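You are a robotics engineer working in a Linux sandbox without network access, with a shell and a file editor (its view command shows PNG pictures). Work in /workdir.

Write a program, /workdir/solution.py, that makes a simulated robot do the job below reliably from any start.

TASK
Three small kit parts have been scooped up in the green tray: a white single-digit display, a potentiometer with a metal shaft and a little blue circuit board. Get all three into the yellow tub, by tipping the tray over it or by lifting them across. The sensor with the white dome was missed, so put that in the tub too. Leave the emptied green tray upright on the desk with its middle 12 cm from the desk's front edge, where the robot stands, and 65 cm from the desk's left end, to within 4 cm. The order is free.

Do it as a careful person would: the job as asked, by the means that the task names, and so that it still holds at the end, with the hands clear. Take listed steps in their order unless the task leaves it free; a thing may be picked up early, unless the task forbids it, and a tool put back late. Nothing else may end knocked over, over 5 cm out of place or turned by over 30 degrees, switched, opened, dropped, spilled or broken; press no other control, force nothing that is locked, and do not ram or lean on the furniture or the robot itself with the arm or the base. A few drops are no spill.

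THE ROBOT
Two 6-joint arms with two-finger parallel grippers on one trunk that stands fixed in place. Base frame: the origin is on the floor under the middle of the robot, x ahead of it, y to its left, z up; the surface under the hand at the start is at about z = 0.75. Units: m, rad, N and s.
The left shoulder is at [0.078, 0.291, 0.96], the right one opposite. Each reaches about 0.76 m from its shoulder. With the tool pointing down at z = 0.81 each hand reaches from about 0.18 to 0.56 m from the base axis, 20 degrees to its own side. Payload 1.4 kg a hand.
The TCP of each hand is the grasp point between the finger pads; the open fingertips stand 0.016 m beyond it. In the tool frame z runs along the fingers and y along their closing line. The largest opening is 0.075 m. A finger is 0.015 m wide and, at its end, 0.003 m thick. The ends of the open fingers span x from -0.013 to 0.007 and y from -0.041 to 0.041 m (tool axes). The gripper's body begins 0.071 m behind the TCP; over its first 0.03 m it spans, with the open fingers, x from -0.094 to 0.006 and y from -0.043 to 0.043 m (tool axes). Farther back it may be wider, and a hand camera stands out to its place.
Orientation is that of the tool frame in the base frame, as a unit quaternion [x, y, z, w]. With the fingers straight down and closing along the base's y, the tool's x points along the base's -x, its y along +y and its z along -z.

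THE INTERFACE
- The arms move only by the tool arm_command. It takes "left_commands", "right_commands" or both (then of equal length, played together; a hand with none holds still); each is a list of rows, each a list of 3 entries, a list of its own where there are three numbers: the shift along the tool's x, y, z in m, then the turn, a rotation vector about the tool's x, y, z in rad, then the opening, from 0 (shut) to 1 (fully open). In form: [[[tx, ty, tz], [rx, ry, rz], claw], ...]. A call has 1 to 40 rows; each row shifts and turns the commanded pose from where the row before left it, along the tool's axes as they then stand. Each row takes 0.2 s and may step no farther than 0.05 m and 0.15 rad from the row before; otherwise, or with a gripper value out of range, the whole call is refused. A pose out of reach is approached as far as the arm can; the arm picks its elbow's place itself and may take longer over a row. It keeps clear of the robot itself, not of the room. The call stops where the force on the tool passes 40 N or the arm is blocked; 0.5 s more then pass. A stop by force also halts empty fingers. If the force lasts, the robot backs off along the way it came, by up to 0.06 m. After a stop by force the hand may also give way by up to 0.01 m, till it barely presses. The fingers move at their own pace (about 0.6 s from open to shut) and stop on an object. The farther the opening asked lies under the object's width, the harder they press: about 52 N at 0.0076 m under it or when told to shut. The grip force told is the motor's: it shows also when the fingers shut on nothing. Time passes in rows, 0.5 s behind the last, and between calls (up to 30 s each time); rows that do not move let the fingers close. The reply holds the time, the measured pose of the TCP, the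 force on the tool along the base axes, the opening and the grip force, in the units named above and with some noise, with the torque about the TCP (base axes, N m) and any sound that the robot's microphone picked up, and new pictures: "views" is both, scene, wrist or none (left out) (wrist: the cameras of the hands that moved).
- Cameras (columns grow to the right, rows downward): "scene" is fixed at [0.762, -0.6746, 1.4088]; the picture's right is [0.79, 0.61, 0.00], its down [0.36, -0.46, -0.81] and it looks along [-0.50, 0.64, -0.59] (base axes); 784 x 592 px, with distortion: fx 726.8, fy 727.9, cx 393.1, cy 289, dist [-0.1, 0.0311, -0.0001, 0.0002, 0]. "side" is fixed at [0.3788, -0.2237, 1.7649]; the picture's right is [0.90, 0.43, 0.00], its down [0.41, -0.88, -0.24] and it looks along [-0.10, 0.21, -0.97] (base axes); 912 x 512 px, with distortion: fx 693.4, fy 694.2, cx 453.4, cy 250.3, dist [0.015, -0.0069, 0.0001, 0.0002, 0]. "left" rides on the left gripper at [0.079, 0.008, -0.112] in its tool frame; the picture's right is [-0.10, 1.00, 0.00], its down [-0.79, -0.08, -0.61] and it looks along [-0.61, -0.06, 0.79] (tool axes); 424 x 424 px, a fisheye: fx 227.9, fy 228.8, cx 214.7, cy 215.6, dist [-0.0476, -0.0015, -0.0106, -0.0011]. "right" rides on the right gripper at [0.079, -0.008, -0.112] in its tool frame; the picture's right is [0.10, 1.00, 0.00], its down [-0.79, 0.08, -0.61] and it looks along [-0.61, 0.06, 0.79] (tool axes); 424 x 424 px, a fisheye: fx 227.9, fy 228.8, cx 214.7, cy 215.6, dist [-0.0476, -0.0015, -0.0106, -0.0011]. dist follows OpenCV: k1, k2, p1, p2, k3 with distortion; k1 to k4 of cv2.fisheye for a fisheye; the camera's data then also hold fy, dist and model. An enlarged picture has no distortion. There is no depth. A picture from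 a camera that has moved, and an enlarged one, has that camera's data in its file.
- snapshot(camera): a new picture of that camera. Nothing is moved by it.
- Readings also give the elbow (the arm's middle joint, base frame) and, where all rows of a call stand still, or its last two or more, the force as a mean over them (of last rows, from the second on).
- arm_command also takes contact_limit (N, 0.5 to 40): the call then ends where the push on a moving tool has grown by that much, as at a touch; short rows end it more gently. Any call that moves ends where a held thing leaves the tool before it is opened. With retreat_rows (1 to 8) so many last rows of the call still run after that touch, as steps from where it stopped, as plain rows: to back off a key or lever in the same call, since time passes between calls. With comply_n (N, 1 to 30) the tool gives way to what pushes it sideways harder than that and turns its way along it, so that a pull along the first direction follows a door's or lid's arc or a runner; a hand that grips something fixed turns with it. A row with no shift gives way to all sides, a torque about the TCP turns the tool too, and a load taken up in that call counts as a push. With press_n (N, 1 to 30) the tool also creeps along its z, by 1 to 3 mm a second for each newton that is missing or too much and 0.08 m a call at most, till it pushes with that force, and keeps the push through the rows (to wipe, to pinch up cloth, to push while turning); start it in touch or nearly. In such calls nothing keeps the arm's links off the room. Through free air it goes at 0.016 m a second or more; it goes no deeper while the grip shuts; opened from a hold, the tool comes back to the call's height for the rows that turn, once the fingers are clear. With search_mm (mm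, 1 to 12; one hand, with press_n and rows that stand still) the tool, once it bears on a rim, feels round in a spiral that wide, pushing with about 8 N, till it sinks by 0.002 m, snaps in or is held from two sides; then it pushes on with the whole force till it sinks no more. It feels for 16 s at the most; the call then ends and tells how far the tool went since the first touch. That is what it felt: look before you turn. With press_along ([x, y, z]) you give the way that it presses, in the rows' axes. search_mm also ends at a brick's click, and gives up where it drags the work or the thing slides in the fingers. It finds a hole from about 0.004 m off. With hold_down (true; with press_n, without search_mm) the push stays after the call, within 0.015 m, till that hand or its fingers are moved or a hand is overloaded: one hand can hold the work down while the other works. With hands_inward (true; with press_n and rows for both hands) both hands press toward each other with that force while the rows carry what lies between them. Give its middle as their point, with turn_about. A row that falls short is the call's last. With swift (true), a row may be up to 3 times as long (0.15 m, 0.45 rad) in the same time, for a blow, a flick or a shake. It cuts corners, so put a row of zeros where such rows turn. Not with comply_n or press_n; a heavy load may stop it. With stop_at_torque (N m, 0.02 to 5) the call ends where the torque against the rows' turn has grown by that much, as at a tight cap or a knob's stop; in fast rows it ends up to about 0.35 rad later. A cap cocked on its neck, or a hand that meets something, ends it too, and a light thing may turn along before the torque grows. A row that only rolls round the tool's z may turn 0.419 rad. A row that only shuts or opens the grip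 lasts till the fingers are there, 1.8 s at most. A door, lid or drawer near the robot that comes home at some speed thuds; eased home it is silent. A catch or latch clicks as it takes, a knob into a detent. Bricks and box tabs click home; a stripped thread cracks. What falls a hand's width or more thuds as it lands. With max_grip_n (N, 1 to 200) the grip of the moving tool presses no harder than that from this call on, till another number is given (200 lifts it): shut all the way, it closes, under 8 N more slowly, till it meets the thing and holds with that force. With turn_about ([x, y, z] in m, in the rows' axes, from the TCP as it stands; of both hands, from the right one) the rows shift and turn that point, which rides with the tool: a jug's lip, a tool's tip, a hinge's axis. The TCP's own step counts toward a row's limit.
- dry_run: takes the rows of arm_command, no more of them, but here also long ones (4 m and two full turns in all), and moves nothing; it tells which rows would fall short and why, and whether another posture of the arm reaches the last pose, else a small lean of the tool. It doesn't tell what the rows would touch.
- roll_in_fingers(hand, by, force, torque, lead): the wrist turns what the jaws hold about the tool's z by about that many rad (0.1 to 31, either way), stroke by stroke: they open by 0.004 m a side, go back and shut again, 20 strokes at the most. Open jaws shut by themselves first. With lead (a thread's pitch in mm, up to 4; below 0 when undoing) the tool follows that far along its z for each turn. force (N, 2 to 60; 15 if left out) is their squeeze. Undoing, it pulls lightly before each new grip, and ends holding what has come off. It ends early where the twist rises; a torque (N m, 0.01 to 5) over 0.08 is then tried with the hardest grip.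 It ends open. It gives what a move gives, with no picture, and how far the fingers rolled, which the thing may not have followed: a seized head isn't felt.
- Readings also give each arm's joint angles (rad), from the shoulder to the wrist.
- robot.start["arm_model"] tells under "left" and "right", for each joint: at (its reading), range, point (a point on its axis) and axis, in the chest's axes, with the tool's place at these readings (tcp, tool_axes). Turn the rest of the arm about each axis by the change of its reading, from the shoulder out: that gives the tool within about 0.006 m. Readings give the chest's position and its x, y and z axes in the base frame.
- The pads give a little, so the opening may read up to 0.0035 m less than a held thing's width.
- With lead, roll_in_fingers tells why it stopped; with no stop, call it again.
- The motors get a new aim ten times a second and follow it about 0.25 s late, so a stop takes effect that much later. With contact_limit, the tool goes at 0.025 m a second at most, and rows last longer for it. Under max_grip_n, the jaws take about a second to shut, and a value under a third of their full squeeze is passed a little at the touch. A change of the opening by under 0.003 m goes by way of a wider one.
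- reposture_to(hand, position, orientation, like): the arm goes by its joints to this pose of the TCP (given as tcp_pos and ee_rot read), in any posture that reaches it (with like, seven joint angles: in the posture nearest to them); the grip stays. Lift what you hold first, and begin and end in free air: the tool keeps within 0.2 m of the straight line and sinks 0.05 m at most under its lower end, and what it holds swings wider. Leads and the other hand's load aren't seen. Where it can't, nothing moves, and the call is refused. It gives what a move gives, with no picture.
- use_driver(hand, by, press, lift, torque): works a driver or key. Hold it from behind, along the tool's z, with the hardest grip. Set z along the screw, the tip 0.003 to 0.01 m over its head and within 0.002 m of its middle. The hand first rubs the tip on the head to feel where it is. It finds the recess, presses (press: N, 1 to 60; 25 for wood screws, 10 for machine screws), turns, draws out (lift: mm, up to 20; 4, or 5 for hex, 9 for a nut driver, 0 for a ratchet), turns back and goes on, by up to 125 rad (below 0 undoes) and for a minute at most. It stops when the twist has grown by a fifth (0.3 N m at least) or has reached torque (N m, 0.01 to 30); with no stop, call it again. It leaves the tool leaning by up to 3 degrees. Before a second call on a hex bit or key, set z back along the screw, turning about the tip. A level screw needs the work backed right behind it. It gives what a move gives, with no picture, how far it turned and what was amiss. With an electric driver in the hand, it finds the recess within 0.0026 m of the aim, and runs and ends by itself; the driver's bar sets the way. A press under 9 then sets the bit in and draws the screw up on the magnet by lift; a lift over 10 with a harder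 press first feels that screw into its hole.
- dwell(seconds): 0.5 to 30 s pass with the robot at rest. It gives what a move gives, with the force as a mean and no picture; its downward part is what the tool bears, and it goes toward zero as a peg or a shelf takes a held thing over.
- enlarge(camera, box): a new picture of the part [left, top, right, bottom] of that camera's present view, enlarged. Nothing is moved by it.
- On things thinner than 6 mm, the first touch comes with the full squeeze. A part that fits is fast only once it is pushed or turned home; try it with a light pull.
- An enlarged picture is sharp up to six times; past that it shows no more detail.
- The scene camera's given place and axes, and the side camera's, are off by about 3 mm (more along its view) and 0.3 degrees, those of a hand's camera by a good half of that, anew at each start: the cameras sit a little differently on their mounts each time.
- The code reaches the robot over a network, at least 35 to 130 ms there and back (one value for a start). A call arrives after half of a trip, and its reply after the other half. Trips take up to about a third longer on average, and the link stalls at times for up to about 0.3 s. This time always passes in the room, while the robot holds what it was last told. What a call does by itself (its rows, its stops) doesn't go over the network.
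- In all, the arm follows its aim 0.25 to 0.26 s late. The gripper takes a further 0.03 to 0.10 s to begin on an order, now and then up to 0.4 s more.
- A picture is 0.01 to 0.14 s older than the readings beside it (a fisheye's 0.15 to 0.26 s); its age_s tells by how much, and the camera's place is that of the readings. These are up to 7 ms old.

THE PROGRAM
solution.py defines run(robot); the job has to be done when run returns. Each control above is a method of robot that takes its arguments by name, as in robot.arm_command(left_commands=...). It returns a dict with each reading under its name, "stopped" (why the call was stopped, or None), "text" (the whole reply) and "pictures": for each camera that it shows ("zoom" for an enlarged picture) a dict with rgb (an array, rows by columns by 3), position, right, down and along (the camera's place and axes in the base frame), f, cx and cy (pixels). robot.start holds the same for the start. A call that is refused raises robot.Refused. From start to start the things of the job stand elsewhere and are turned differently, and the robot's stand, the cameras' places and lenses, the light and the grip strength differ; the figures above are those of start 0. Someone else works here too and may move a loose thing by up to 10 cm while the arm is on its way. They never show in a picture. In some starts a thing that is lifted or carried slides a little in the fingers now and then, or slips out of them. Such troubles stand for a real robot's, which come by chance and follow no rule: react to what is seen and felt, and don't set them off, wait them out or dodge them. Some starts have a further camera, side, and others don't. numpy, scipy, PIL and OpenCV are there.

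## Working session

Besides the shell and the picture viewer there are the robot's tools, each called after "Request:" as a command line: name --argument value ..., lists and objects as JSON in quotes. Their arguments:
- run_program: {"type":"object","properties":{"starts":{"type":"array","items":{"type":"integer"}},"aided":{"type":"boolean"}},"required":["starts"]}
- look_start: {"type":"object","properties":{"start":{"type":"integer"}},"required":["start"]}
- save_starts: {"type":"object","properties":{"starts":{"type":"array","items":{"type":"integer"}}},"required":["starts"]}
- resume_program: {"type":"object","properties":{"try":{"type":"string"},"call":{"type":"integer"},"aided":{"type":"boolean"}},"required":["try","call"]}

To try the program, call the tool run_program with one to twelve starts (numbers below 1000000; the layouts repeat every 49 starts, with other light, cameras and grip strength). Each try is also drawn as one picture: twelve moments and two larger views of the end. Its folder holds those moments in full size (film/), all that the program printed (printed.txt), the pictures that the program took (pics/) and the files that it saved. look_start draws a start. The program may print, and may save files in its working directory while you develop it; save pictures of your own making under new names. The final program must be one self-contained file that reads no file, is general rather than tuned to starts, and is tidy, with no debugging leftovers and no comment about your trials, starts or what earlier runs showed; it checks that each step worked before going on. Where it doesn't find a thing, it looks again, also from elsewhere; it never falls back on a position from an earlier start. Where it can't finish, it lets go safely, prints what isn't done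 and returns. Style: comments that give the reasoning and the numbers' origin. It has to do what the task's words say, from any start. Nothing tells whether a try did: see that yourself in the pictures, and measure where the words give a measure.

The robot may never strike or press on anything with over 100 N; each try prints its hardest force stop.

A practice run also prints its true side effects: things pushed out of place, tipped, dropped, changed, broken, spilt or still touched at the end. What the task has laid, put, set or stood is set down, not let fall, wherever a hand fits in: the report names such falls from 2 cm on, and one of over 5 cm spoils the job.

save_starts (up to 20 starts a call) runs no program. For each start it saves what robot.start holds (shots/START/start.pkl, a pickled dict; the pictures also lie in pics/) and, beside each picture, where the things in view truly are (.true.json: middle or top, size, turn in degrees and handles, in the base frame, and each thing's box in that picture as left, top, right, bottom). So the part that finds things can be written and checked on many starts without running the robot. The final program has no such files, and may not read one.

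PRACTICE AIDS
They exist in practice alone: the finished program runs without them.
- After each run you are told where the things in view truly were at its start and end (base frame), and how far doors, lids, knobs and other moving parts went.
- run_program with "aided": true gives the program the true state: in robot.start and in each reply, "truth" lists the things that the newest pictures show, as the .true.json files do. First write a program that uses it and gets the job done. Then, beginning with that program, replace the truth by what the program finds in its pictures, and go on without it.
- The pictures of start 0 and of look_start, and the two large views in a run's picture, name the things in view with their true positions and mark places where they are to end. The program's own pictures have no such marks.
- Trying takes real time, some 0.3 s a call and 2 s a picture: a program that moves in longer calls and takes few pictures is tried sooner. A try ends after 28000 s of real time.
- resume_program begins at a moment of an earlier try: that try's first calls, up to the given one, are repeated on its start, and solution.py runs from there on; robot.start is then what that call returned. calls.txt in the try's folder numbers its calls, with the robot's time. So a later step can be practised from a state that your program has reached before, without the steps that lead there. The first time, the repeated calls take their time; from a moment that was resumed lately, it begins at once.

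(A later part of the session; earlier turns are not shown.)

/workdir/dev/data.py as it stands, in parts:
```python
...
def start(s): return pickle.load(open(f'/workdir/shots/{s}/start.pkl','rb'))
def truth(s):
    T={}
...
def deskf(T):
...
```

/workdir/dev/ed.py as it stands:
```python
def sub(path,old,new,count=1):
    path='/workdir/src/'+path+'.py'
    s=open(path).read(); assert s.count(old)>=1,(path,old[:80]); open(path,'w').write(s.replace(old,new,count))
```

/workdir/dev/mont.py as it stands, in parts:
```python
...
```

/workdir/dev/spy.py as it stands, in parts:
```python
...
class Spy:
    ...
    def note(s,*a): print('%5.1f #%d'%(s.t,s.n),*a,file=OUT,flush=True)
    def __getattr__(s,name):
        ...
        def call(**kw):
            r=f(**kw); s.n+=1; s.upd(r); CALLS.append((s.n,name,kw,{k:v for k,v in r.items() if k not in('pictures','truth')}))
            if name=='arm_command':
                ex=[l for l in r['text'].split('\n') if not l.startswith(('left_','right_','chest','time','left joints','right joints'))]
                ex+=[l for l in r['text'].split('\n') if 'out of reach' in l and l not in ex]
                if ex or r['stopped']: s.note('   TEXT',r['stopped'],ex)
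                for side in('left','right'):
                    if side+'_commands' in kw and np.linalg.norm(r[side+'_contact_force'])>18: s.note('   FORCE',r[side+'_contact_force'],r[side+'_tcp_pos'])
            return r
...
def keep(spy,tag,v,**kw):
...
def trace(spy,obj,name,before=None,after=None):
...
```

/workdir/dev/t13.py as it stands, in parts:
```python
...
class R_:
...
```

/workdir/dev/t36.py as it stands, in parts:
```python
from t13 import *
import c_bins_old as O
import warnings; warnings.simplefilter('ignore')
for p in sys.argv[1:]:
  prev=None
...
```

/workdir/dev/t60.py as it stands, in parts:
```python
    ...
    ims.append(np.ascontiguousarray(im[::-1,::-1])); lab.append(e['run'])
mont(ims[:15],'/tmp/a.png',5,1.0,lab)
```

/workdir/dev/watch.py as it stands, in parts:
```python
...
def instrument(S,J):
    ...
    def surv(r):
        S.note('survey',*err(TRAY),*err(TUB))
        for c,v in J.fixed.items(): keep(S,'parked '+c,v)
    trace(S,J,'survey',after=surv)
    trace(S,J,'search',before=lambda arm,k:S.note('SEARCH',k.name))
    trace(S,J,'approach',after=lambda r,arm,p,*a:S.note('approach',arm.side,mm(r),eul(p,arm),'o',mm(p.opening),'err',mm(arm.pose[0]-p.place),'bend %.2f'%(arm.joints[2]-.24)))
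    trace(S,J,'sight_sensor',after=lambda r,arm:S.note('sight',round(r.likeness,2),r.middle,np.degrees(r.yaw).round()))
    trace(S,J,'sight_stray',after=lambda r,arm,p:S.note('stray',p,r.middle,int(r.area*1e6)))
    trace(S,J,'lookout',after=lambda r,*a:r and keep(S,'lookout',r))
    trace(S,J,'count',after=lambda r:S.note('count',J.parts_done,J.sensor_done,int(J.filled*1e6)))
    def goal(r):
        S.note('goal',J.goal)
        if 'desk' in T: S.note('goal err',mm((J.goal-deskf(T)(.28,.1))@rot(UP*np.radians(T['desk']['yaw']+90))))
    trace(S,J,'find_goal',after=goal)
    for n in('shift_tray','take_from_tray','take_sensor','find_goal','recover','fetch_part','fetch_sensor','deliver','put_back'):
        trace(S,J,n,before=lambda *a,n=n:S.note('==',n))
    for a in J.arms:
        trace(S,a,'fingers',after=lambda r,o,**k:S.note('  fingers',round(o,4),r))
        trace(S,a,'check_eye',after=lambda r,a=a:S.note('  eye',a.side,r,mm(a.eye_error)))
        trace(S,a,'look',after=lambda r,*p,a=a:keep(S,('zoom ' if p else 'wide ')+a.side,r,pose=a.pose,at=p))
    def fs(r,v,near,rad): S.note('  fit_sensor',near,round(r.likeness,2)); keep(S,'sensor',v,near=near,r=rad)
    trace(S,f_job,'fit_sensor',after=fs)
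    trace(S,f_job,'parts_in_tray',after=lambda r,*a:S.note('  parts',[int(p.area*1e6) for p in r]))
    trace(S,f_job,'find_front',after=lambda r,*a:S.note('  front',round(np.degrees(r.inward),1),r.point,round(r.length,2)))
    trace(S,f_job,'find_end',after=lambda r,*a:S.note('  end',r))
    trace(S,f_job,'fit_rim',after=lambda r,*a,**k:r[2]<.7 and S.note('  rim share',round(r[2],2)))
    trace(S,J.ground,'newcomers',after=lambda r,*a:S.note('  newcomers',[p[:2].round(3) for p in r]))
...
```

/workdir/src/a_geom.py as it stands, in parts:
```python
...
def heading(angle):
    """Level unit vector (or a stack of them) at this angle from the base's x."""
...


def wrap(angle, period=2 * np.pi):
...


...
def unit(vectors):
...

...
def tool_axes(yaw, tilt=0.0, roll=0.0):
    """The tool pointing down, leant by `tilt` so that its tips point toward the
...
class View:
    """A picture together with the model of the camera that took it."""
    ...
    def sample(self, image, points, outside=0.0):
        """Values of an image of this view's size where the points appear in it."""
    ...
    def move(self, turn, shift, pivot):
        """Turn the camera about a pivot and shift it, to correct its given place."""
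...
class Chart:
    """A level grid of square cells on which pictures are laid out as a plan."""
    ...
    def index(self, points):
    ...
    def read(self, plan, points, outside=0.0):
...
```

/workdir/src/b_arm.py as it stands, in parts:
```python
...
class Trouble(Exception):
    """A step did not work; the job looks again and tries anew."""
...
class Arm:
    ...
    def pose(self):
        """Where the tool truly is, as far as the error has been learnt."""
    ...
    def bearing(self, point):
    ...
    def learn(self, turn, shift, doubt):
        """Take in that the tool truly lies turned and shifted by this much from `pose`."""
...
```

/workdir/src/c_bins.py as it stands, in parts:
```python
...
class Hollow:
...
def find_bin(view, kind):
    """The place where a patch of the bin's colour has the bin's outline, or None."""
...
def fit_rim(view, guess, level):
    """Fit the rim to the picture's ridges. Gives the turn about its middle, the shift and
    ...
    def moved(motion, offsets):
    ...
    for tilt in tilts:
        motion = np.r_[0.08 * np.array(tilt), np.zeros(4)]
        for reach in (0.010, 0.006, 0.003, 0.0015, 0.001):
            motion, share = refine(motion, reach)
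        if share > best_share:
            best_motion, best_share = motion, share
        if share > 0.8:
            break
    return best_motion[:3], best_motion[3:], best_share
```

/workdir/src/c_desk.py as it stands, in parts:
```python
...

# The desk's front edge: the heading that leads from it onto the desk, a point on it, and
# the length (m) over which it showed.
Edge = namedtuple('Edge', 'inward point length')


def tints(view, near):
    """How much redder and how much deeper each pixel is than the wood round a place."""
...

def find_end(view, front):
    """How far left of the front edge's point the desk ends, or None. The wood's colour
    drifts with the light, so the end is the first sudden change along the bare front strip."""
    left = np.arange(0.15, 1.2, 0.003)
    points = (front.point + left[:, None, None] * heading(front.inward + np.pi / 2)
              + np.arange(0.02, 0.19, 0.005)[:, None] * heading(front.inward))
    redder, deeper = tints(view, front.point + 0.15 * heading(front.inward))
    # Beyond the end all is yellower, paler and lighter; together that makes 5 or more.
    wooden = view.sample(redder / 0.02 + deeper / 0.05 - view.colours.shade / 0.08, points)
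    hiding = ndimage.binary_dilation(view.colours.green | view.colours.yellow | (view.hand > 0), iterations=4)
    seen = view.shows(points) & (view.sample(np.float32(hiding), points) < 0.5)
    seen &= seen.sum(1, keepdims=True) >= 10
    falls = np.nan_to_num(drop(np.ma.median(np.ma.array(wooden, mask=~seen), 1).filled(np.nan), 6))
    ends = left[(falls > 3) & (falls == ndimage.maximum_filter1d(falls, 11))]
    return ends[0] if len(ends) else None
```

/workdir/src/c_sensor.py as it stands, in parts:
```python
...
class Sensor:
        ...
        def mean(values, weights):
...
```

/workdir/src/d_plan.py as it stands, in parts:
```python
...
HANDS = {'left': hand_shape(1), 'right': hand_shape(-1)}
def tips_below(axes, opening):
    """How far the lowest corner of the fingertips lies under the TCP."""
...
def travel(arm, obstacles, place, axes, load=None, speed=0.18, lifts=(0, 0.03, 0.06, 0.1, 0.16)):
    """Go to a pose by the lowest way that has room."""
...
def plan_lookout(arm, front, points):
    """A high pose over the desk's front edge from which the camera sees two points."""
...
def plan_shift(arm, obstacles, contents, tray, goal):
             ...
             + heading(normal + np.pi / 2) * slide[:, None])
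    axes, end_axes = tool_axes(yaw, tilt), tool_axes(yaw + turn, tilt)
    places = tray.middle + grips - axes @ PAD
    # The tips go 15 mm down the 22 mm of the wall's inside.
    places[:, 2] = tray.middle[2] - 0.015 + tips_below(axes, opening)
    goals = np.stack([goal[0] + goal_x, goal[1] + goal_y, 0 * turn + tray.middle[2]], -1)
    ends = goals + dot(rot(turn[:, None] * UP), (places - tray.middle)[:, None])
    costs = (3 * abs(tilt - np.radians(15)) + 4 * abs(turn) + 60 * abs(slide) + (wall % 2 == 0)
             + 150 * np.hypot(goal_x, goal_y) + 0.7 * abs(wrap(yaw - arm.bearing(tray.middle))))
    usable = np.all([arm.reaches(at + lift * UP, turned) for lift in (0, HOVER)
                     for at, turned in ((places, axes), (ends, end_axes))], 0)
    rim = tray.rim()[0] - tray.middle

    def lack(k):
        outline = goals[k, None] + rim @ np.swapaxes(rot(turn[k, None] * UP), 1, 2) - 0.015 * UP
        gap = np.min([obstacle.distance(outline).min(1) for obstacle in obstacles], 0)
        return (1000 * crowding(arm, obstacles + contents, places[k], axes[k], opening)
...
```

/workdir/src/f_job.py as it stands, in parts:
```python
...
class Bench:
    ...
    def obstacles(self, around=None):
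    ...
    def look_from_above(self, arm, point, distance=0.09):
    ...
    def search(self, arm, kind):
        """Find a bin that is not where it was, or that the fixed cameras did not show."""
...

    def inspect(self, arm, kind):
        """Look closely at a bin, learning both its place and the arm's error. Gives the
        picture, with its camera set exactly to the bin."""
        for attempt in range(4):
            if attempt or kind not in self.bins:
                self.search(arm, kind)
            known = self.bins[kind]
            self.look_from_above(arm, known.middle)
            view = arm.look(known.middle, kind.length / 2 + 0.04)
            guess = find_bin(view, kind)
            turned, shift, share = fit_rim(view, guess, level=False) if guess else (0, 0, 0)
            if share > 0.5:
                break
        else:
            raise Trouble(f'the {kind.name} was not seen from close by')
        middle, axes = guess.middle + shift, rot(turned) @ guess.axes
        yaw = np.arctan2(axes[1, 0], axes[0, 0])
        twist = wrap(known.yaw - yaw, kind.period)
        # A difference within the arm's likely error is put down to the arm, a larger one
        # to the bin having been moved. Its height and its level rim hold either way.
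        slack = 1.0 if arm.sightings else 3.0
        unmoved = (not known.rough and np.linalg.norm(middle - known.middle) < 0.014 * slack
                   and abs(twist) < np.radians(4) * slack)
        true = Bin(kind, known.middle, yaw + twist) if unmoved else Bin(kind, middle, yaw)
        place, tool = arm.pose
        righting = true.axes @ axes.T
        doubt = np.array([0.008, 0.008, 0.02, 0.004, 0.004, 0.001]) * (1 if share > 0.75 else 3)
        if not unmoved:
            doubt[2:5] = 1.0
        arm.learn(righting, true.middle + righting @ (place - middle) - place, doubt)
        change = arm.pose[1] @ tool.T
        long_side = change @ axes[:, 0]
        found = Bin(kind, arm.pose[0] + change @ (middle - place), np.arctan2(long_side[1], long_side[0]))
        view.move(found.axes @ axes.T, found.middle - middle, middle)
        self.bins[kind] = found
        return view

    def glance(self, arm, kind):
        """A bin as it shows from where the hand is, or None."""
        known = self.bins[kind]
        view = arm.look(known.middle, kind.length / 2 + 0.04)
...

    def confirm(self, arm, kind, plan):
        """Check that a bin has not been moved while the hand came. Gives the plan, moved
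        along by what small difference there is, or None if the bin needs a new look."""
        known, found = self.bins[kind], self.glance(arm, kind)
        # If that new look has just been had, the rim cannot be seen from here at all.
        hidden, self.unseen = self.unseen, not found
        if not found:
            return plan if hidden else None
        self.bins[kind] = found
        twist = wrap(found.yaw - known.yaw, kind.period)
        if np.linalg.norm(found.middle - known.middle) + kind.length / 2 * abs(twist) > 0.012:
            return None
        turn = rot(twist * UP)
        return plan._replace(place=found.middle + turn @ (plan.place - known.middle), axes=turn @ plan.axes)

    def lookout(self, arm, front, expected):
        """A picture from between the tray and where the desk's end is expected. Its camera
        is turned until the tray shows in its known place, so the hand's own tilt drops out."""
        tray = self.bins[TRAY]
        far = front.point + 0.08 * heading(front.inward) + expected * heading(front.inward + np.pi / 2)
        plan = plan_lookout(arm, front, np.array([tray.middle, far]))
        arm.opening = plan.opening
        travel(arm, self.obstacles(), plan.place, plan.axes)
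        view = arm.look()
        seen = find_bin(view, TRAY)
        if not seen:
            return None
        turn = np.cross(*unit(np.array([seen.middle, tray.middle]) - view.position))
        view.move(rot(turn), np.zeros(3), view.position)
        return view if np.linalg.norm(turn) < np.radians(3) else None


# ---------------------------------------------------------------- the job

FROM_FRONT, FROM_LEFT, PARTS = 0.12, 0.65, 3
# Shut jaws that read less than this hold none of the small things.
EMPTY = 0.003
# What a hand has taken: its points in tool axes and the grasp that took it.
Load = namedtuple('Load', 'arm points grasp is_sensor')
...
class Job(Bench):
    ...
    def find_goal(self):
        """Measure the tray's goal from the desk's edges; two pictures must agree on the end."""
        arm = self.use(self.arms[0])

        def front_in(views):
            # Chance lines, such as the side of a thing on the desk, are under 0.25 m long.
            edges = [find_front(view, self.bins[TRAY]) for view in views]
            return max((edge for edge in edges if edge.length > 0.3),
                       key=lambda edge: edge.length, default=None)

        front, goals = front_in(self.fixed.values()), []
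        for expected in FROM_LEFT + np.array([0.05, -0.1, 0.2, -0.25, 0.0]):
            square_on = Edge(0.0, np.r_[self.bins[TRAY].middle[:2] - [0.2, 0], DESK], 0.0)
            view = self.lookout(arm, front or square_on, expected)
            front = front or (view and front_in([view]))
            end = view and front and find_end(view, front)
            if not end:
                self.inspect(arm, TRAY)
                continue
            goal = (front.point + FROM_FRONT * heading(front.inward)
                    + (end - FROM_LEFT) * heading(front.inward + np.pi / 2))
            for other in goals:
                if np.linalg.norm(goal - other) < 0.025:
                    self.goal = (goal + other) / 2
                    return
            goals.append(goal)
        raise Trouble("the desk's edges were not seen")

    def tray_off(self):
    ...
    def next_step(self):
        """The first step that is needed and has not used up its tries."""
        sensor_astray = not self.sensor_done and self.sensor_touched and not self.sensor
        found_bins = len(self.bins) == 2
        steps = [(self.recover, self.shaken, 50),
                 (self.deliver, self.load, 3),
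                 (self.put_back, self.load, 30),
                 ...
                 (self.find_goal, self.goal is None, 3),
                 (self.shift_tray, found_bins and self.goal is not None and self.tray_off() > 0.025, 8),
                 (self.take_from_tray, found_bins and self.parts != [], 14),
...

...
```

```bash
cd /workdir/dev; python - <<'E'
from ed import sub
sub('c_desk','''# The desk's front edge: the heading that leads from it onto the desk, a point on it, and
# the length (m) over which it showed.
Edge = namedtuple('Edge', 'inward point length')
''','''class Edge(namedtuple('Edge', 'inward point length')):
    """The desk's front edge: the heading that leads from it onto the desk, a point on it,
    and the length (m) over which it showed."""

    def at(self, inward, left):
        return (self.point + np.multiply.outer(inward, heading(self.inward))
                + np.multiply.outer(left, heading(self.inward + np.pi / 2)))
''')
sub('c_desk','''def find_end(view, front):
    """How far left of the front edge's point the desk ends, or None. The wood's colour
    drifts with the light, so the end is the first sudden change along the bare front strip."""
    left = np.arange(0.15, 1.2, 0.003)
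    points = (front.point + left[:, None, None] * heading(front.inward + np.pi / 2)
              + np.arange(0.02, 0.19, 0.005)[:, None] * heading(front.inward))
    redder, deeper = tints(view, front.point + 0.15 * heading(front.inward))
''','''def find_end(view, front, first, last):
    """How far left of the front edge's point the desk ends, or None. The wood's colour
    drifts with the light, so the end is the first sudden change along the bare front strip."""
    left = np.arange(first, last, 0.003)
    points = front.at(np.arange(0.02, 0.19, 0.005), left[:, None])
    redder, deeper = tints(view, front.at(0.15, first - 0.1))
''')
s=open('/workdir/src/f_job.py').read()
a=s.index('    def inspect(self'); b=s.index('    def confirm(self')
s=s[:a]+'''    def inspect(self, arm, kind):
        """Look closely at a bin. Gives the picture, in which the bin shows at its known place."""
        for attempt in range(4):
            if attempt or kind not in self.bins:
                self.search(arm, kind)
            self.look_from_above(arm, self.bins[kind].middle)
            view = arm.look(self.bins[kind].middle, kind.length / 2 + 0.04)
            guess = find_bin(view, kind)
            if not guess:
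                continue
            turned, shift, share = fit_rim(view, guess, level=False)
            # It takes most of the rim to tell a tilt of the hand from a shift of the bin.
            if share > (0.7 if arm.sightings else 0.5):
                self.calibrate(arm, view, kind, guess.middle + shift, rot(turned) @ guess.axes)
                return view
            if arm.sightings and (found := refined(view, guess, 0.3)):
                self.bins[kind] = found
                return view
        raise Trouble(f'the {kind.name} was not seen from close by')

    def calibrate(self, arm, view, kind, middle, axes):
        """Learn both the arm's error and a bin's place from how its rim seems to lie."""
        known, yaw = self.bins[kind], np.arctan2(axes[1, 0], axes[0, 0])
        twist = wrap(known.yaw - yaw, kind.period)
        # A difference within the arm's likely error is put down to the arm, a larger one
        # to the bin having been moved. Its height and its level rim hold either way.
        slack = 1.0 if arm.sightings else 3.0
        unmoved = (not known.rough and np.linalg.norm(middle - known.middle) < 0.014 * slack
                   and abs(twist) < np.radians(4) * slack)
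        true = Bin(kind, known.middle, yaw + twist) if unmoved else Bin(kind, middle, yaw)
        place, tool = arm.pose
        righting = true.axes @ axes.T
        doubt = np.array([0.008, 0.008, 0.02, 0.004, 0.004, 0.001])
        if not unmoved:
            doubt[2:5] = 1.0
        arm.learn(righting, true.middle + righting @ (place - middle) - place, doubt)
        change = arm.pose[1] @ tool.T
        long_side = change @ axes[:, 0]
        found = Bin(kind, arm.pose[0] + change @ (middle - place), np.arctan2(long_side[1], long_side[0]))
        view.move(found.axes @ axes.T, found.middle - middle, middle)
        self.bins[kind] = found

    def glance(self, arm, kind):
        """A bin as it shows from where the hand is, or None."""
        known = self.bins[kind]
        view = arm.look(known.middle, kind.length / 2 + 0.04)
        # Fingers and beam hide much of the rim, so a fifth has to do at the known place.
        return refined(view, known, 0.2) or refined(view, find_bin(view, kind), 0.4)

'''+s[b:]
a=s.index('    def lookout(self'); b=s.index('# ---------------------------------------------------------------- the job')
s=s[:a]+'''    def lookout(self, arm, front, expected):
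        """Go between the tray and where the desk's end is expected. Gives the means to take
        pictures there, or None. Their camera is turned until the tray shows in its known
        place, so the hand's own tilt drops out."""
        tray = self.bins[TRAY]
        plan = plan_lookout(arm, front, np.array([tray.middle, front.at(0.08, expected)]))
        arm.opening = plan.opening
        travel(arm, self.obstacles(), plan.place, plan.axes)
        eye = arm.look()
        seen = find_bin(eye, TRAY)
        if not seen:
            return None
        turn = np.cross(*unit(np.array([seen.middle, tray.middle]) - eye.position))

        def look(*around):
            view = arm.look(*around)
            view.move(rot(turn), np.zeros(3), view.position)
            return view

        return look if np.linalg.norm(turn) < np.radians(3) else None


'''+s[b:]
open('/workdir/src/f_job.py','w').write(s)
sub('f_job','''            view = self.lookout(arm, front or square_on, expected)
            front = front or (view and front_in([view]))
            end = view and front and find_end(view, front)
            if not end:
                self.inspect(arm, TRAY)
                continue
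            goal = (front.point + FROM_FRONT * heading(front.inward)
                    + (end - FROM_LEFT) * heading(front.inward + np.pi / 2))
''','''            look = self.lookout(arm, front or square_on, expected)
            view = look and look()
            front = front or (view and front_in([view]))
            end = view and front and find_end(view, front, 0.15, 1.2)
            if not end:
                self.inspect(arm, TRAY)
                continue
            # Blur lets the bright floor eat a pixel or two into the desk, less so when enlarged.
            end = find_end(look(front.at(0.1, end), 0.13), front, end - 0.05, end + 0.06) or end
            goal = front.at(FROM_FRONT, end - FROM_LEFT)
''')
sub('c_bins','''    return best_motion[:3], best_motion[3:], best_share
''','''    return best_motion[:3], best_motion[3:], best_share


def refined(view, guess, enough):
    """The bin as a camera of known tilt shows it near a guess, if `enough` of its rim is found."""
    turned, shift, share = fit_rim(view, guess, level=True) if guess else (0, 0, 0)
    return Bin(guess.kind, guess.middle + shift, guess.yaw + turned[2]) if share > enough else None
''')
sub('f_job','self.tray_off() > 0.025','self.tray_off() > 0.02')
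sub('d_plan','150 * np.hypot(goal_x, goal_y)','300 * np.hypot(goal_x, goal_y)')
E
python - <<'E'
s=open('/workdir/dev/watch.py').read()
s=s.replace("""    trace(S,J,'lookout',after=lambda r,*a:r and keep(S,'lookout',r))\n""","")
s=s.replace("""trace(S,f_job,'find_end',after=lambda r,*a:S.note('  end',r))""","""trace(S,f_job,'find_end',after=lambda r,v,f,a,b:(S.note('  end',r),keep(S,'lookout' if b==1.2 else 'endzoom',v)))""")
s=s.replace("""    trace(S,f_job,'fit_rim',after""","""    import c_bins
    trace(S,c_bins,'fit_rim',after=lambda r,*a,**k:r[2]<.7 and S.note('  level share',round(r[2],2)))
    trace(S,f_job,'fit_rim',after""")
open('/workdir/dev/watch.py','w').write(s)
s=open('/workdir/dev/spy.py').read()
s=s.replace("""                if ex or r['stopped']""","""                ex=[l for l in ex if 'stops so far' not in l]\n                if ex or r['stopped']""")
open('/workdir/dev/spy.py','w').write(s)
E
cat ../solution.py; python -c "import sys; sys.path.insert(0,'../src'); import f_job"; python -m pyflakes ../src/f_job.py 2>/dev/null | grep -v "may be undefined" | head
```

```text
import sys; sys.path.insert(0,'/workdir/dev')
import watch
def run(robot): watch.run(robot,False,4)
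```

Request:
run_program --starts '[8,11,14,6]' --aided true

```text
start 8: the program ran to its end; ended at 462 s after 245 calls; force stops 0; side effects: none; picture: runs/026_start8/film.png
truly, at the start (base frame, m): motion sensor middle [0.719, -0.007, 0.764], turned -34.0 degrees; spent cell tub top [0.374, 0.068, 0.752], turned 136.0 degrees; motor driver board middle [0.537, 0.2, 0.76], turned -90.0 degrees; single-digit display middle [0.475, 0.197, 0.759], turned -90.0 degrees; potentiometer middle [0.506, 0.205, 0.762], turned -90.0 degrees; parts tray middle [0.493, 0.21, 0.763], turned 0.0 degrees; desk middle [0.75, -0.1, 0.375], turned -90.0 degrees; spent cell tub middle [0.374, 0.068, 0.775], turned 136.0 degrees; potentiometer shaft middle [0.518, 0.2, 0.762], turned to 0.0 degrees (shut 0.0, open 300.0); fan rig switch middle [0.599, -0.57, 0.779], slid to 0.0 (shut 0.0, open 0.008); fresh alkaline cell middle [0.657, -0.39, 0.761], turned -90.0 degrees; sleeved remote control middle [0.62, -0.244, 0.756], turned -168.0 degrees; jumper wire middle [0.634, 0.071, 0.755], turned 0.0 degrees; jumper wire middle [0.638, 0.074, 0.755], turned 0.0 degrees; fresh alkaline cell middle [0.674, -0.39, 0.761], turned -90.0 degrees; fan rig shaft middle [0.638, -0.624, 0.821], turned to 0.0 degrees (shut 0.0, open 360.0)
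truly, at the end (base frame, m): motion sensor middle [0.726, -0.007, 0.764], turned -18.0 degrees; spent cell tub top [0.374, 0.068, 0.752], turned 136.0 degrees; motor driver board middle [0.377, 0.061, 0.758], turned -132.0 degrees; single-digit display middle [0.361, 0.082, 0.758], turned -136.0 degrees; potentiometer middle [0.351, 0.08, 0.766], turned 0.0 degrees; parts tray middle [0.383, 0.194, 0.762], turned 0.0 degrees; desk middle [0.75, -0.1, 0.375], turned -90.0 degrees; fan rig switch middle [0.599, -0.57, 0.779], slid to 0.0 (shut 0.0, open 0.008); speed knob middle [0.595, -0.656, 0.782], turned to 0.0 degrees (shut 0.0, open 270.0)
truly, parts that move: potentiometer shaft turns from 0 (shut) to 300 (open) degrees: 0 at the start, 0 to 0 on the way, 0 at the end; fan rig switch slides from 0 (shut) to 8 (open) mm: 0 at the start, 0 to 0 on the way, 0 at the end; fan rig shaft turns from 0 (shut) to 360 (open) degrees: 0 at the start, 0 to 0 on the way, 0 at the end; speed knob turns from 0 (shut) to 270 (open) degrees: 0 at the start, 0 to 0 on the way, 0 at the end; kit box lid turns from 0 (shut) to 186 (open) degrees: 186 at the start, 186 to 186 on the way, 186 at the end; left kit box clip turns from 0 (shut) to 80 (open) degrees: 80 at the start, 80 to 80 on the way, 80 at the end; contact spring slides from 0 (shut) to 8 (open) mm: -0 at the start, -0 to -0 on the way, -0 at the end
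Trouble in take_sensor: the fingers met something on their way in
Trouble in take_sensor: the fingers met something on their way in
Trouble in take_sensor: the fingers caught nothing
Trouble in take_sensor: the fingers met something on their way in
Trouble in take_sensor: the fingers met something on their way in
ENOUGH

start 11: the program ran to its end; ended at 417 s after 231 calls; force stops 0; side effects: none; picture: runs/026_start11/film.png
truly, at the start (base frame, m): motion sensor middle [0.719, -0.007, 0.764], turned -34.0 degrees; spent cell tub top [0.439, 0.088, 0.752], turned -102.0 degrees; motor driver board middle [0.537, 0.2, 0.76], turned -90.0 degrees; single-digit display middle [0.475, 0.197, 0.759], turned -90.0 degrees; potentiometer middle [0.506, 0.205, 0.762], turned -90.0 degrees; parts tray middle [0.493, 0.21, 0.763], turned 0.0 degrees; desk middle [0.75, -0.1, 0.375], turned -90.0 degrees; spent cell tub middle [0.439, 0.088, 0.775], turned -102.0 degrees; remote right key middle [0.615, -0.27, 0.759], slid to -0.0 (shut 0.0, open 0.0); remote three key middle [0.611, -0.252, 0.759], slid to -0.0 (shut 0.0, open 0.0); remote six key middle [0.609, -0.242, 0.759], slid to -0.0 (shut 0.0, open 0.0); remote nine key middle [0.606, -0.232, 0.759], slid to -0.0 (shut 0.0, open 0.0); remote up key middle [0.629, -0.278, 0.759], slid to -0.0 (shut 0.0, open 0.0); remote hash key middle [0.604, -0.223, 0.759], slid to -0.0 (shut 0.0, open 0.0); remote ok key middle [0.626, -0.268, 0.759], slid to -0.0 (shut 0.0, open 0.0); remote down key middle [0.624, -0.259, 0.759], slid to -0.0 (shut 0.0, open 0.0)
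truly, at the end (base frame, m): motion sensor middle [0.719, -0.007, 0.764], turned -34.0 degrees; spent cell tub top [0.44, 0.088, 0.752], turned -102.0 degrees; motor driver board middle [0.459, 0.081, 0.772], turned -102.0 degrees; single-digit display middle [0.422, 0.092, 0.759], turned -16.0 degrees; potentiometer middle [0.451, 0.089, 0.76], turned -97.0 degrees; parts tray middle [0.38, 0.189, 0.762], turned 0.0 degrees; desk middle [0.75, -0.1, 0.375], turned -90.0 degrees
truly, parts that move: remote right key slides from 0 (shut) to 0 (open) mm: -0 at the start, -0 to -0 on the way, -0 at the end; remote three key slides from 0 (shut) to 0 (open) mm: -0 at the start, -0 to -0 on the way, -0 at the end; remote six key slides from 0 (shut) to 0 (open) mm: -0 at the start, -0 to -0 on the way, -0 at the end; remote nine key slides from 0 (shut) to 0 (open) mm: -0 at the start, -0 to -0 on the way, -0 at the end; remote up key slides from 0 (shut) to 0 (open) mm: -0 at the start, -0 to -0 on the way, -0 at the end; remote hash key slides from 0 (shut) to 0 (open) mm: -0 at the start, -0 to -0 on the way, -0 at the end; remote ok key slides from 0 (shut) to 0 (open) mm: -0 at the start, -0 to -0 on the way, -0 at the end; remote down key slides from 0 (shut) to 0 (open) mm: -0 at the start, -0 to -0 on the way, -0 at the end
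Trouble in take_sensor: the fingers met something on their way in
Trouble in take_sensor: the fingers met something on their way in
Trouble in take_sensor: the fingers met something on their way in
Trouble in take_sensor: the fingers met something on their way in
Trouble in take_sensor: the fingers met something on their way in
ENOUGH

start 14: the program ran to its end; ended at 349 s after 197 calls; force stops 0; side effects: none; picture: runs/026_start14/film.png
truly, at the start (base frame, m): motion sensor middle [0.468, -0.478, 0.764], turned -79.0 degrees; spent cell tub top [0.202, -0.167, 0.752], turned 132.0 degrees; motor driver board middle [0.485, -0.203, 0.76], turned -135.0 degrees; single-digit display middle [0.44, -0.161, 0.759], turned -135.0 degrees; potentiometer middle [0.467, -0.178, 0.762], turned -135.0 degrees; parts tray middle [0.461, -0.164, 0.763], turned -45.0 degrees; desk middle [0.424, -0.566, 0.375], turned -135.0 degrees; spent cell tub middle [0.202, -0.167, 0.775], turned 132.0 degrees; sealed character display pack middle [0.293, -0.455, 0.761], turned -45.0 degrees; sealed controller board pack middle [0.407, -0.421, 0.76], turned -45.0 degrees; sealed diode pack middle [0.356, -0.496, 0.758], turned -45.0 degrees; ultrasonic sensor middle [0.38, -0.463, 0.759], turned -150.0 degrees; jumper wire middle [0.442, -0.363, 0.755], turned -45.0 degrees; jumper wire middle [0.463, -0.363, 0.755], turned -45.0 degrees; jumper wire middle [0.468, -0.364, 0.755], turned -45.0 degrees; rainbow ribbon cable middle [0.495, -0.378, 0.766], turned -45.0 degrees
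truly, at the end (base frame, m): motion sensor middle [0.231, -0.169, 0.764], turned -109.0 degrees; spent cell tub top [0.202, -0.167, 0.752], turned 132.0 degrees; motor driver board middle [0.197, -0.179, 0.762], turned -87.0 degrees; single-digit display middle [0.204, -0.154, 0.758], turned -91.0 degrees; potentiometer middle [0.201, -0.197, 0.759], turned 158.0 degrees; parts tray middle [0.379, -0.111, 0.762], turned -45.0 degrees; desk middle [0.424, -0.566, 0.375], turned -135.0 degrees; sealed character display pack middle [0.293, -0.455, 0.761], turned -45.0 degrees; sleeved remote control middle [0.23, -0.575, 0.756], turned 147.0 degrees; zip bag with a servo middle [0.322, -0.559, 0.76], turned -45.0 degrees; sealed diode pack middle [0.356, -0.496, 0.758], turned -45.0 degrees; zip bag with a motor middle [0.281, -0.616, 0.76], turned -45.0 degrees; propeller middle [0.375, -0.527, 0.757], turned -45.0 degrees; ultrasonic sensor middle [0.38, -0.463, 0.759], turned -150.0 degrees; sealed controller board pack middle [0.407, -0.421, 0.76], turned -45.0 degrees; breadboard middle [0.353, -0.645, 0.766], turned -52.0 degrees
truly, parts that move: remote zero key slides from 0 (shut) to 0 (open) mm: -0 at the start, -0 to -0 on the way, -0 at the end; remote star key slides from 0 (shut) to 0 (open) mm: -0 at the start, -0 to -0 on the way, -0 at the end; remote seven key slides from 0 (shut) to 0 (open) mm: -0 at the start, -0 to -0 on the way, -0 at the end; remote four key slides from 0 (shut) to 0 (open) mm: -0 at the start, -0 to -0 on the way, -0 at the end; potentiometer shaft turns from 0 (shut) to 300 (open) degrees: 0 at the start, 0 to 0 on the way, 0 at the end; remote down key slides from 0 (shut) to 0 (open) mm: -0 at the start, -0 to -0 on the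 way, -0 at the end; remote one key slides from 0 (shut) to 0 (open) mm: -0 at the start, -0 to -0 on the way, -0 at the end; remote ok key slides from 0 (shut) to 0 (open) mm: -0 at the start, -0 to -0 on the way, -0 at the end
Done

start 6: the program ran to its end; ended at 406 s after 229 calls; force stops 0; side effects: none; picture: runs/026_start6/film.png
truly, at the start (base frame, m): motion sensor middle [0.433, -0.514, 0.764], turned -79.0 degrees; spent cell tub top [0.207, -0.235, 0.752], turned -18.0 degrees; motor driver board middle [0.45, -0.238, 0.76], turned -135.0 degrees; single-digit display middle [0.404, -0.197, 0.759], turned -135.0 degrees; potentiometer middle [0.432, -0.213, 0.762], turned -135.0 degrees; parts tray middle [0.426, -0.2, 0.763], turned -45.0 degrees; desk middle [0.389, -0.601, 0.375], turned -135.0 degrees; spent cell tub middle [0.207, -0.235, 0.775], turned -18.0 degrees; sealed character display pack middle [0.258, -0.49, 0.761], turned -45.0 degrees; sealed controller board pack middle [0.372, -0.456, 0.76], turned -45.0 degrees; jumper wire middle [0.427, -0.398, 0.755], turned -45.0 degrees; jumper wire middle [0.433, -0.399, 0.755], turned -45.0 degrees; ultrasonic sensor middle [0.345, -0.498, 0.759], turned -150.0 degrees; sealed diode pack middle [0.321, -0.532, 0.758], turned -45.0 degrees; rainbow ribbon cable middle [0.459, -0.413, 0.766], turned -45.0 degrees; clear kit box middle [0.476, -0.404, 0.77], turned -52.0 degrees
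truly, at the end (base frame, m): motion sensor middle [0.231, -0.219, 0.764], turned 52.0 degrees; spent cell tub top [0.208, -0.236, 0.752], turned -18.0 degrees; motor driver board middle [0.224, -0.254, 0.758], turned 72.0 degrees; single-digit display middle [0.196, -0.246, 0.758], turned -94.0 degrees; potentiometer middle [0.218, -0.23, 0.762], turned 165.0 degrees; parts tray middle [0.337, -0.147, 0.762], turned -44.0 degrees; desk middle [0.389, -0.601, 0.375], turned -135.0 degrees; sealed character display pack middle [0.258, -0.49, 0.761], turned -45.0 degrees; sealed diode pack middle [0.321, -0.532, 0.758], turned -45.0 degrees; zip bag with a servo middle [0.286, -0.595, 0.76], turned -45.0 degrees; ultrasonic sensor middle [0.345, -0.498, 0.759], turned -150.0 degrees; propeller middle [0.34, -0.563, 0.757], turned -45.0 degrees; sleeved remote control middle [0.195, -0.611, 0.756], turned 147.0 degrees; sealed controller board pack middle [0.372, -0.456, 0.76], turned -45.0 degrees; zip bag with a motor middle [0.245, -0.651, 0.76], turned -45.0 degrees; black battery lead middle [0.394, -0.578, 0.755]
truly, parts that move: kit box lid turns from 0 (shut) to 186 (open) degrees: 186 at the start, 186 to 186 on the way, 186 at the end; potentiometer shaft turns from 0 (shut) to 300 (open) degrees: 0 at the start, 0 to 0.1 on the way, 0.1 at the end; remote zero key slides from 0 (shut) to 0 (open) mm: -0 at the start, -0 to -0 on the way, -0 at the end; remote star key slides from 0 (shut) to 0 (open) mm: -0 at the start, -0 to -0 on the way, -0 at the end; remote eight key slides from 0 (shut) to 0 (open) mm: -0 at the start, -0 to -0 on the way, -0 at the end; remote seven key slides from 0 (shut) to 0 (open) mm: -0 at the start, -0 to -0 on the way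, -0 at the end; remote five key slides from 0 (shut) to 0 (open) mm: -0 at the start, -0 to -0 on the way, -0 at the end; left kit box clip turns from 0 (shut) to 80 (open) degrees: 80 at the start, 80 to 80 on the way, 80 at the end
Done
```

```bash
cd /workdir; for r in 026_start8 026_start11; do echo $r; grep -E "goal err|  end" runs/$r/notes.txt | cut -c1-100; cut -c1-230 runs/$r/notes.txt | awk '/take_sensor/{f=1} f' | grep -vE "survey|==|fit_sensor|TROUBLE" | head -34; done
```

```text
026_start8
 35.6 #23   end 0.6300000000000004
 37.0 #25   end 0.6310000000000004
 43.1 #30   end 0.6300000000000004
 44.5 #32   end 0.6310000000000004
 44.5 #32 goal err [-2.1 -9.5  0. ]
238.8 #136   fingers 0.075 0.0752
240.0 #138   eye right True [ 1.7 -0.3 -4.6]
248.2 #141 inspect right green tray [-4.3 -0.2] -0.3 [ 0.6  0.3  0.1 -0.1  2.3 -2.3] [-3.  2. -2.]
254.0 #146 inspect right yellow tub [-4.1 -1.5] -0.3 [ 0.6  0.2  0.1 -0.1  2.4 -2.3] [-5.  2. -3.]
260.7 #151 sight 0.8 [ 0.7132 -0.0105  0.7624] 143.0
266.2 #154 sight 0.58 [ 0.7155 -0.0082  0.7608] 144.0
273.9 #159 approach right 10.4  27.6 y  12 t 56 r  -2 o 44.9 err [-3.3 -4.1  8.9] bend 0.27
275.8 #160   fingers 0.052 0.052
297.3 #168 sight 0.81 [ 0.7125 -0.0079  0.7627] 144.0
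302.7 #171 sight 0.49 [ 0.7144 -0.0147  0.7624] 125.0
307.3 #174 sight 0.53 [ 0.7184 -0.002   0.76  ] 146.0
315.0 #179 approach right 15.2  52.7 y  13 t 58 r  -2 o 41.1 err [-3.6 -5.  13.9] bend 0.24
316.9 #180   fingers 0.046 0.046
340.8 #188 sight 0.8 [ 0.7121 -0.0082  0.7638] 143.0
346.0 #191 sight 0.5 [ 0.7124 -0.0124  0.7625] 147.0
355.4 #198 approach right 7.0  19.9 y  16 t 56 r -12 o 42.2 err [3.  0.4 6.3] bend 0.21
359.2 #199    MOVED motion sensor [ 0.719 -0.007  0.764] -> [ 0.726 -0.007  0.764] -18.0 0
359.2 #199   fingers 0.0 0.0
361.0 #200   fingers 0.02 0.02
384.1 #208 sight 0.73 [ 0.7177 -0.0077  0.7629] 160.0
391.0 #211 sight 0.53 [ 0.7225 -0.0095  0.7622] 156.0
396.4 #214 sight 0.53 [ 0.7201 -0.0068  0.7628] 158.0
401.6 #217 sight 0.54 [ 0.722  -0.0098  0.7619] 157.0
406.8 #220 sight 0.51 [ 0.7213 -0.0048  0.7616] 155.0
411.8 #222 approach right 11.2  45.8 y  23 t 61 r -27 o 35.8 err [ 3.9 -1.5 10.3] bend 0.23
413.6 #223   fingers 0.0484 0.0484
436.2 #231 sight 0.73 [ 0.7158 -0.0088  0.7649] 160.0
441.4 #234 sight 0.51 [ 0.7202 -0.0093  0.7598] 160.0
449.9 #239 approach right 17.6  48.4 y  13 t 58 r  -2 o 49.0 err [-0.7 -2.8 17.4] bend 0.23
451.8 #240   fingers 0.0564 0.0564
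459.9 #245 END ('parts ', array([0.383, 0.194, 0.762])) ('spent ', array([0.374, 0.068, 0.752])) ('motion', array([ 0.726, -0.007,  0.764])) ('single', array([0.361, 0.082, 0.758])) ('potent', array([0.351, 0.08 , 0.766])) ('motor
026_start11
 34.1 #23   end 0.6450000000000005
 35.5 #25   end 0.6520000000000005
 41.1 #30   end 0.6270000000000004
 42.5 #32   end 0.6310000000000004
 42.5 #32 goal err [9.4 0.9 0. ]
225.7 #137   fingers 0.075 0.075
226.8 #139   eye right True [0.1 0.3 2.4]
234.9 #142 inspect right green tray [ 7.1 -0.4] -0.5 [-0.6  0.3  0.1  0.6 -0.5 -1.3] [ 6. -1. -1.]
240.7 #147 inspect right yellow tub [ 8.7 -2.3] -0.4 [-0.5  0.3  0.1  0.6 -0.6 -1.5] [ 6. -0. -1.]
246.8 #152 sight 0.84 [ 0.7263 -0.0113  0.7627] 143.0
252.2 #155 sight 0.59 [ 0.7258 -0.0097  0.7619] 142.0
259.3 #160 approach right 9.5  17.6 y   4 t 55 r  -4 o 46.2 err [2.3 0.8 9.2] bend 0.24
262.0 #161   fingers 0.0549 0.055
284.0 #169 sight 0.84 [ 0.7237 -0.0087  0.7632] 144.0
289.2 #172 sight 0.66 [ 0.7264 -0.0095  0.7616] 144.0
294.4 #174 approach right 9.2  21.1 y   5 t 54 r  -2 o 46.9 err [1.1 2.6 8.8] bend 0.23
296.9 #175   fingers 0.0549 0.055
318.4 #183 sight 0.85 [ 0.7236 -0.0089  0.7632] 144.0
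323.8 #186 sight 0.61 [ 0.7298 -0.0081  0.7608] 140.0
331.6 #191 approach right 16.0  26.2 y   9 t 58 r -13 o 41.9 err [ 3.9  0.4 15.6] bend 0.24
333.9 #192   fingers 0.051 0.0511
356.0 #200 sight 0.85 [ 0.7243 -0.0083  0.7628] 144.0
361.4 #203 sight 0.59 [ 0.7292 -0.0078  0.7607] 145.0
368.9 #208 approach right 11.7  30.2 y   5 t 55 r  -2 o 47.0 err [-0.9 -0.6 11.6] bend 0.29
371.2 #209   fingers 0.0549 0.055
392.7 #217 sight 0.84 [ 0.7239 -0.0084  0.7637] 144.0
397.7 #220 sight 0.57 [ 0.7256 -0.0113  0.7628] 146.0
404.5 #225 approach right 9.9  19.9 y  10 t 56 r -13 o 43.7 err [-0.3 -1.3  9.8] bend 0.30
407.1 #226   fingers 0.051 0.0511
415.4 #231 END ('parts ', array([0.38 , 0.189, 0.762])) ('spent ', array([0.44 , 0.088, 0.752])) ('motion', array([ 0.719, -0.007,  0.764])) ('single', array([0.422, 0.092, 0.759])) ('potent', array([0.451, 0.089, 0.76 ])) ('motor
```

```bash
cd /workdir; for r in 026_start14 026_start6; do echo $r; grep -E "goal err|  end|approach|SEARCH|TEXT|FORCE|glance y" runs/$r/notes.txt | cut -c1-170; done; cd dev; python - <<'E'
from data import *
T=truth(14)
for k,t in T.items():
    if any(w in k for w in('pack','ultra','bag','propeller','holder','box','lead')): print(k,t['c'],t.get('size'),t.get('yaw'))
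E
```

```text
026_start14
 24.8 #13 SEARCH green tray
 31.1 #18 SEARCH green tray
 54.3 #35   end 0.6330000000000005
 55.5 #37   end 0.6400000000000005
 60.9 #42   end 0.6330000000000005
 62.2 #44   end 0.6340000000000005
 62.2 #44 goal err [  9.6 -13.2   0. ]
 97.2 #66 approach right 0.5   0.8 y -63 t 15 r   0 o 20.0 err [-0.2 -0.   0.5] bend 1.59
139.2 #84 approach right 0.9   3.5 y -35 t  0 r  48 o 29.9 err [-0.8  0.4 -0.1] bend 1.63
152.8 #90 glance yellow tub (array([4. , 1.2]), np.float64(-0.0)) [-15.2  -0.1] -1.7
159.9 #96 approach right 1.6  10.6 y   3 t 12 r  50 o 22.7 err [1.1 0.1 1.2] bend 2.42
186.2 #110 approach right 1.4   3.8 y-114 t  0 r 137 o 36.2 err [-1.2  0.4 -0.7] bend 1.67
203.5 #116 glance yellow tub (array([-1.4,  0.7]), np.float64(-0.7)) [-13.7   1.2] -1.1
208.8 #120 approach right 0.9  11.8 y -20 t 10 r  29 o 28.6 err [-0.5 -0.7  0.1] bend 2.42
231.7 #134 approach right 1.2   3.8 y  -1 t  0 r -15 o 38.2 err [-0.1  0.2 -1.2] bend 1.41
245.7 #140 glance yellow tub (array([-0.9, -0. ]), np.float64(0.1)) [-13.3   1.7] -1.5
251.9 #145 approach right 0.8  12.4 y-115 t 20 r -65 o 31.8 err [-0.   0.5 -0.6] bend 2.18
304.5 #173 approach right 1.1   1.4 y  34 t 33 r  -0 o 38.2 err [-0.7 -0.1  0.8] bend 1.70
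317.4 #179 glance yellow tub (array([-13.7,   0.5]), np.float64(-1.8)) [ 4.3 -2. ] 0.2
329.1 #185 glance yellow tub (array([4.8, 0.4]), np.float64(-0.7)) [-10.7  -1.4] -1.0
333.7 #188 approach right 0.7   6.7 y -46 t  6 r  -0 o 32.1 err [-0.4  0.5 -0.4] bend 2.31
026_start6
 43.1 #25   end 0.6300000000000004
 44.6 #27   end 0.6340000000000005
 51.4 #32   end 0.6240000000000004
 52.7 #34   end 0.6250000000000004
 52.7 #34 goal err [  6.4 -14.8   0. ]
 88.5 #56 approach right 1.3   0.7 y -57 t 15 r   0 o 20.0 err [ 0.3  1.2 -0.2] bend 1.82
132.6 #77 approach right 1.7   3.4 y -29 t  0 r  49 o 29.0 err [1.5 0.6 0.6] bend 1.89
145.4 #83 glance yellow tub (array([-1.1,  0.1]), np.float64(-0.1)) [-3.4 -0.1] 0.2
151.1 #87 approach right 1.1   4.4 y -90 t 11 r -57 o 22.7 err [ 0.9 -0.6  0. ] bend 2.42
180.0 #102 approach right 0.8   4.9 y-102 t  0 r 146 o 35.9 err [0.4 0.4 0.5] bend 1.93
197.5 #108 glance yellow tub (array([ 1.2, -0.1]), np.float64(-0.5)) [-3.7 -0.9] 0.2
201.7 #110 approach right 1.2   4.0 y -65 t 11 r -29 o 30.1 err [ 0.4 -0.2 -1.1] bend 2.46
224.2 #124 approach right 1.0   3.2 y   1 t  0 r -19 o 34.6 err [-0.5 -0.8  0.4] bend 1.69
237.4 #130 glance yellow tub None [-2.5  0.2] 0.1
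249.2 #136 glance yellow tub (array([-0. , -0.1]), np.float64(-0.2)) [-2.7  0.3] -0.1
256.0 #141 approach right 1.6   5.5 y -60 t 12 r -22 o 33.4 err [-1.2 -1.   0.2] bend 2.47
368.1 #207 approach right 1.1   1.5 y  43 t 34 r  -0 o 38.1 err [ 0.3  0.2 -1. ] bend 1.74
381.4 #213 glance yellow tub (array([1.5, 1.3]), np.float64(0.2)) [-3.5 -1.4] -0.5
388.9 #219 approach right 1.0   4.1 y -34 t 10 r   0 o 33.0 err [ 1.  -0.1 -0.2] bend 2.49
sealed character display pack [ 0.293 -0.455  0.761] [0.075, 0.127, 0.018] -45.0
sealed controller board pack [ 0.407 -0.421  0.76 ] [0.131, 0.088, 0.016] -45.0
sealed diode pack [ 0.356 -0.496  0.758] [0.081, 0.067, 0.012] -45.0
ultrasonic sensor [ 0.38  -0.463  0.759] [0.015, 0.045, 0.027] -150.0
```

```bash
cd /workdir/dev; python - <<'E'
from t13 import *
import warnings; warnings.simplefilter('ignore')
st=start(8); T=truth(8); f=deskf(T); a=Arm(R_(st),'right'); S=np.array([.719,-.007,.7623])
rows=[(12,56,-2,44.9,0,8.9),(13,58,-2,41,0,13.9),(16,56,-12,42,0,6.3),(23,61,-27,36,0,10.3),(13,58,-2,49,0,17.4),(4,55,-4,46,0,9.2),(5,54,-2,47,0,8.8),(9,58,-13,42,0,15.6),(5,55,-2,47,0,11.6),(10,56,-13,44,0,9.8),(15,56,-20,38.4,2,0),(15,61,-20,43.5,2,4.7),(-15,63,30,41,2,9.4),(15,55,-20,37.5,2,-3),(15,55,-20,38.8,2,-3.9),(15,55,-25,34.5,2,1)]
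v=View(st['pictures']['side']); ch=Chart((.62,-.08),.13,.0003)
im=np.uint8(np.stack([v.sample(v.rgb[...,k].astype(np.float32),ch.at(.762)) for k in (2,1,0)],-1))[::-1,::-1].copy()
px=lambda p:tuple(int(x) for x in (np.array(im.shape[:2])-1-ch.index(p))[::-1])
for y,t,r,o,c,e in rows:
    ax=tool_axes(a.bearing(S)+np.radians(y),np.radians(t),np.radians(r)); fw=unit(ax[:,2]*[1,1,0])
    p=S-.016*fw; p[2]=.752+c/1000+tips_below(ax,o/1000)
    H,sh,_=HANDS['right']; H=H.copy(); H[:,1]+=sh*o/2000; pts=H@ax.T+p
    cam=H[:,0]>.06; lift=e/1000*np.linalg.norm((pts-a.chain.base)[:,:2],axis=1)/.71; pts[:,2]+=lift
    k=pts[cam][:,2].argmin(); q=pts[cam][k]
    print(y,t,r,'err',e,'cam centre',pts[cam].mean(0)[:2].round(3),'bottom %.4f'%q[2],'tips %.4f'%pts[H[:,2]>0][:,2].min())
    cv2.circle(im,px(pts[cam].mean(0)),3,(0,0,255) if e>2 else (0,255,0),-1); cv2.putText(im,'%d'%(1000*(q[2]-.75)),px(pts[cam].mean(0)),0,.5,(0,255,255),1)
T14=truth(14); f14=deskf(T14); R=rot(UP*np.radians(-45))
for k,t in T14.items():
    if any(w in k for w in('pack','ultra')):
        d=(t['c']-f14(0,0))@R; c=f(d[0],d[1]); L,W,Hh=t['size']; yaw=np.radians(t['yaw']+45)
        cs=c+np.array([(1,1,0),(-1,1,0),(-1,-1,0),(1,-1,0)])*[L/2,W/2,0]@rot(UP*yaw).T
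        cv2.polylines(im,[np.int32([px(q) for q in cs])],True,(255,128,0),1); print(k,c[:2].round(3),t['c'][2]+Hh/2)
cv2.imwrite('/tmp/a.png',im)
E
```

```text
12 56 -2 err 8.9 cam centre [ 0.593 -0.112] bottom 0.7593 tips 0.7609
13 58 -2 err 13.9 cam centre [ 0.595 -0.114] bottom 0.7574 tips 0.7659
16 56 -12 err 6.3 cam centre [ 0.611 -0.13 ] bottom 0.7622 tips 0.7583
23 61 -27 err 10.3 cam centre [ 0.645 -0.152] bottom 0.7622 tips 0.7622
13 58 -2 err 17.4 cam centre [ 0.595 -0.114] bottom 0.7603 tips 0.7694
4 55 -4 err 9.2 cam centre [ 0.581 -0.095] bottom 0.7632 tips 0.7612
5 54 -2 err 8.8 cam centre [ 0.581 -0.095] bottom 0.7650 tips 0.7608
9 58 -13 err 15.6 cam centre [ 0.598 -0.117] bottom 0.7643 tips 0.7676
5 55 -2 err 11.6 cam centre [ 0.581 -0.095] bottom 0.7643 tips 0.7636
10 56 -13 err 9.8 cam centre [ 0.6   -0.119] bottom 0.7656 tips 0.7618
15 56 -20 err 0 cam centre [ 0.618 -0.135] bottom 0.7640 tips 0.7540
15 61 -20 err 4.7 cam centre [ 0.618 -0.135] bottom 0.7547 tips 0.7587
-15 63 30 err 9.4 cam centre [0.557 0.003] bottom 0.7546 tips 0.7634
15 55 -20 err -3 cam centre [ 0.618 -0.135] bottom 0.7643 tips 0.7510
15 55 -20 err -3.9 cam centre [ 0.618 -0.135] bottom 0.7637 tips 0.7501
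15 55 -25 err 1 cam centre [ 0.624 -0.139] bottom 0.7708 tips 0.7550
sealed character display pack [ 0.579 -0.114] 0.77
sealed controller board pack [ 0.635 -0.009] 0.768
sealed diode pack [ 0.652 -0.099] 0.764
ultrasonic sensor [ 0.646 -0.058] 0.7725
```

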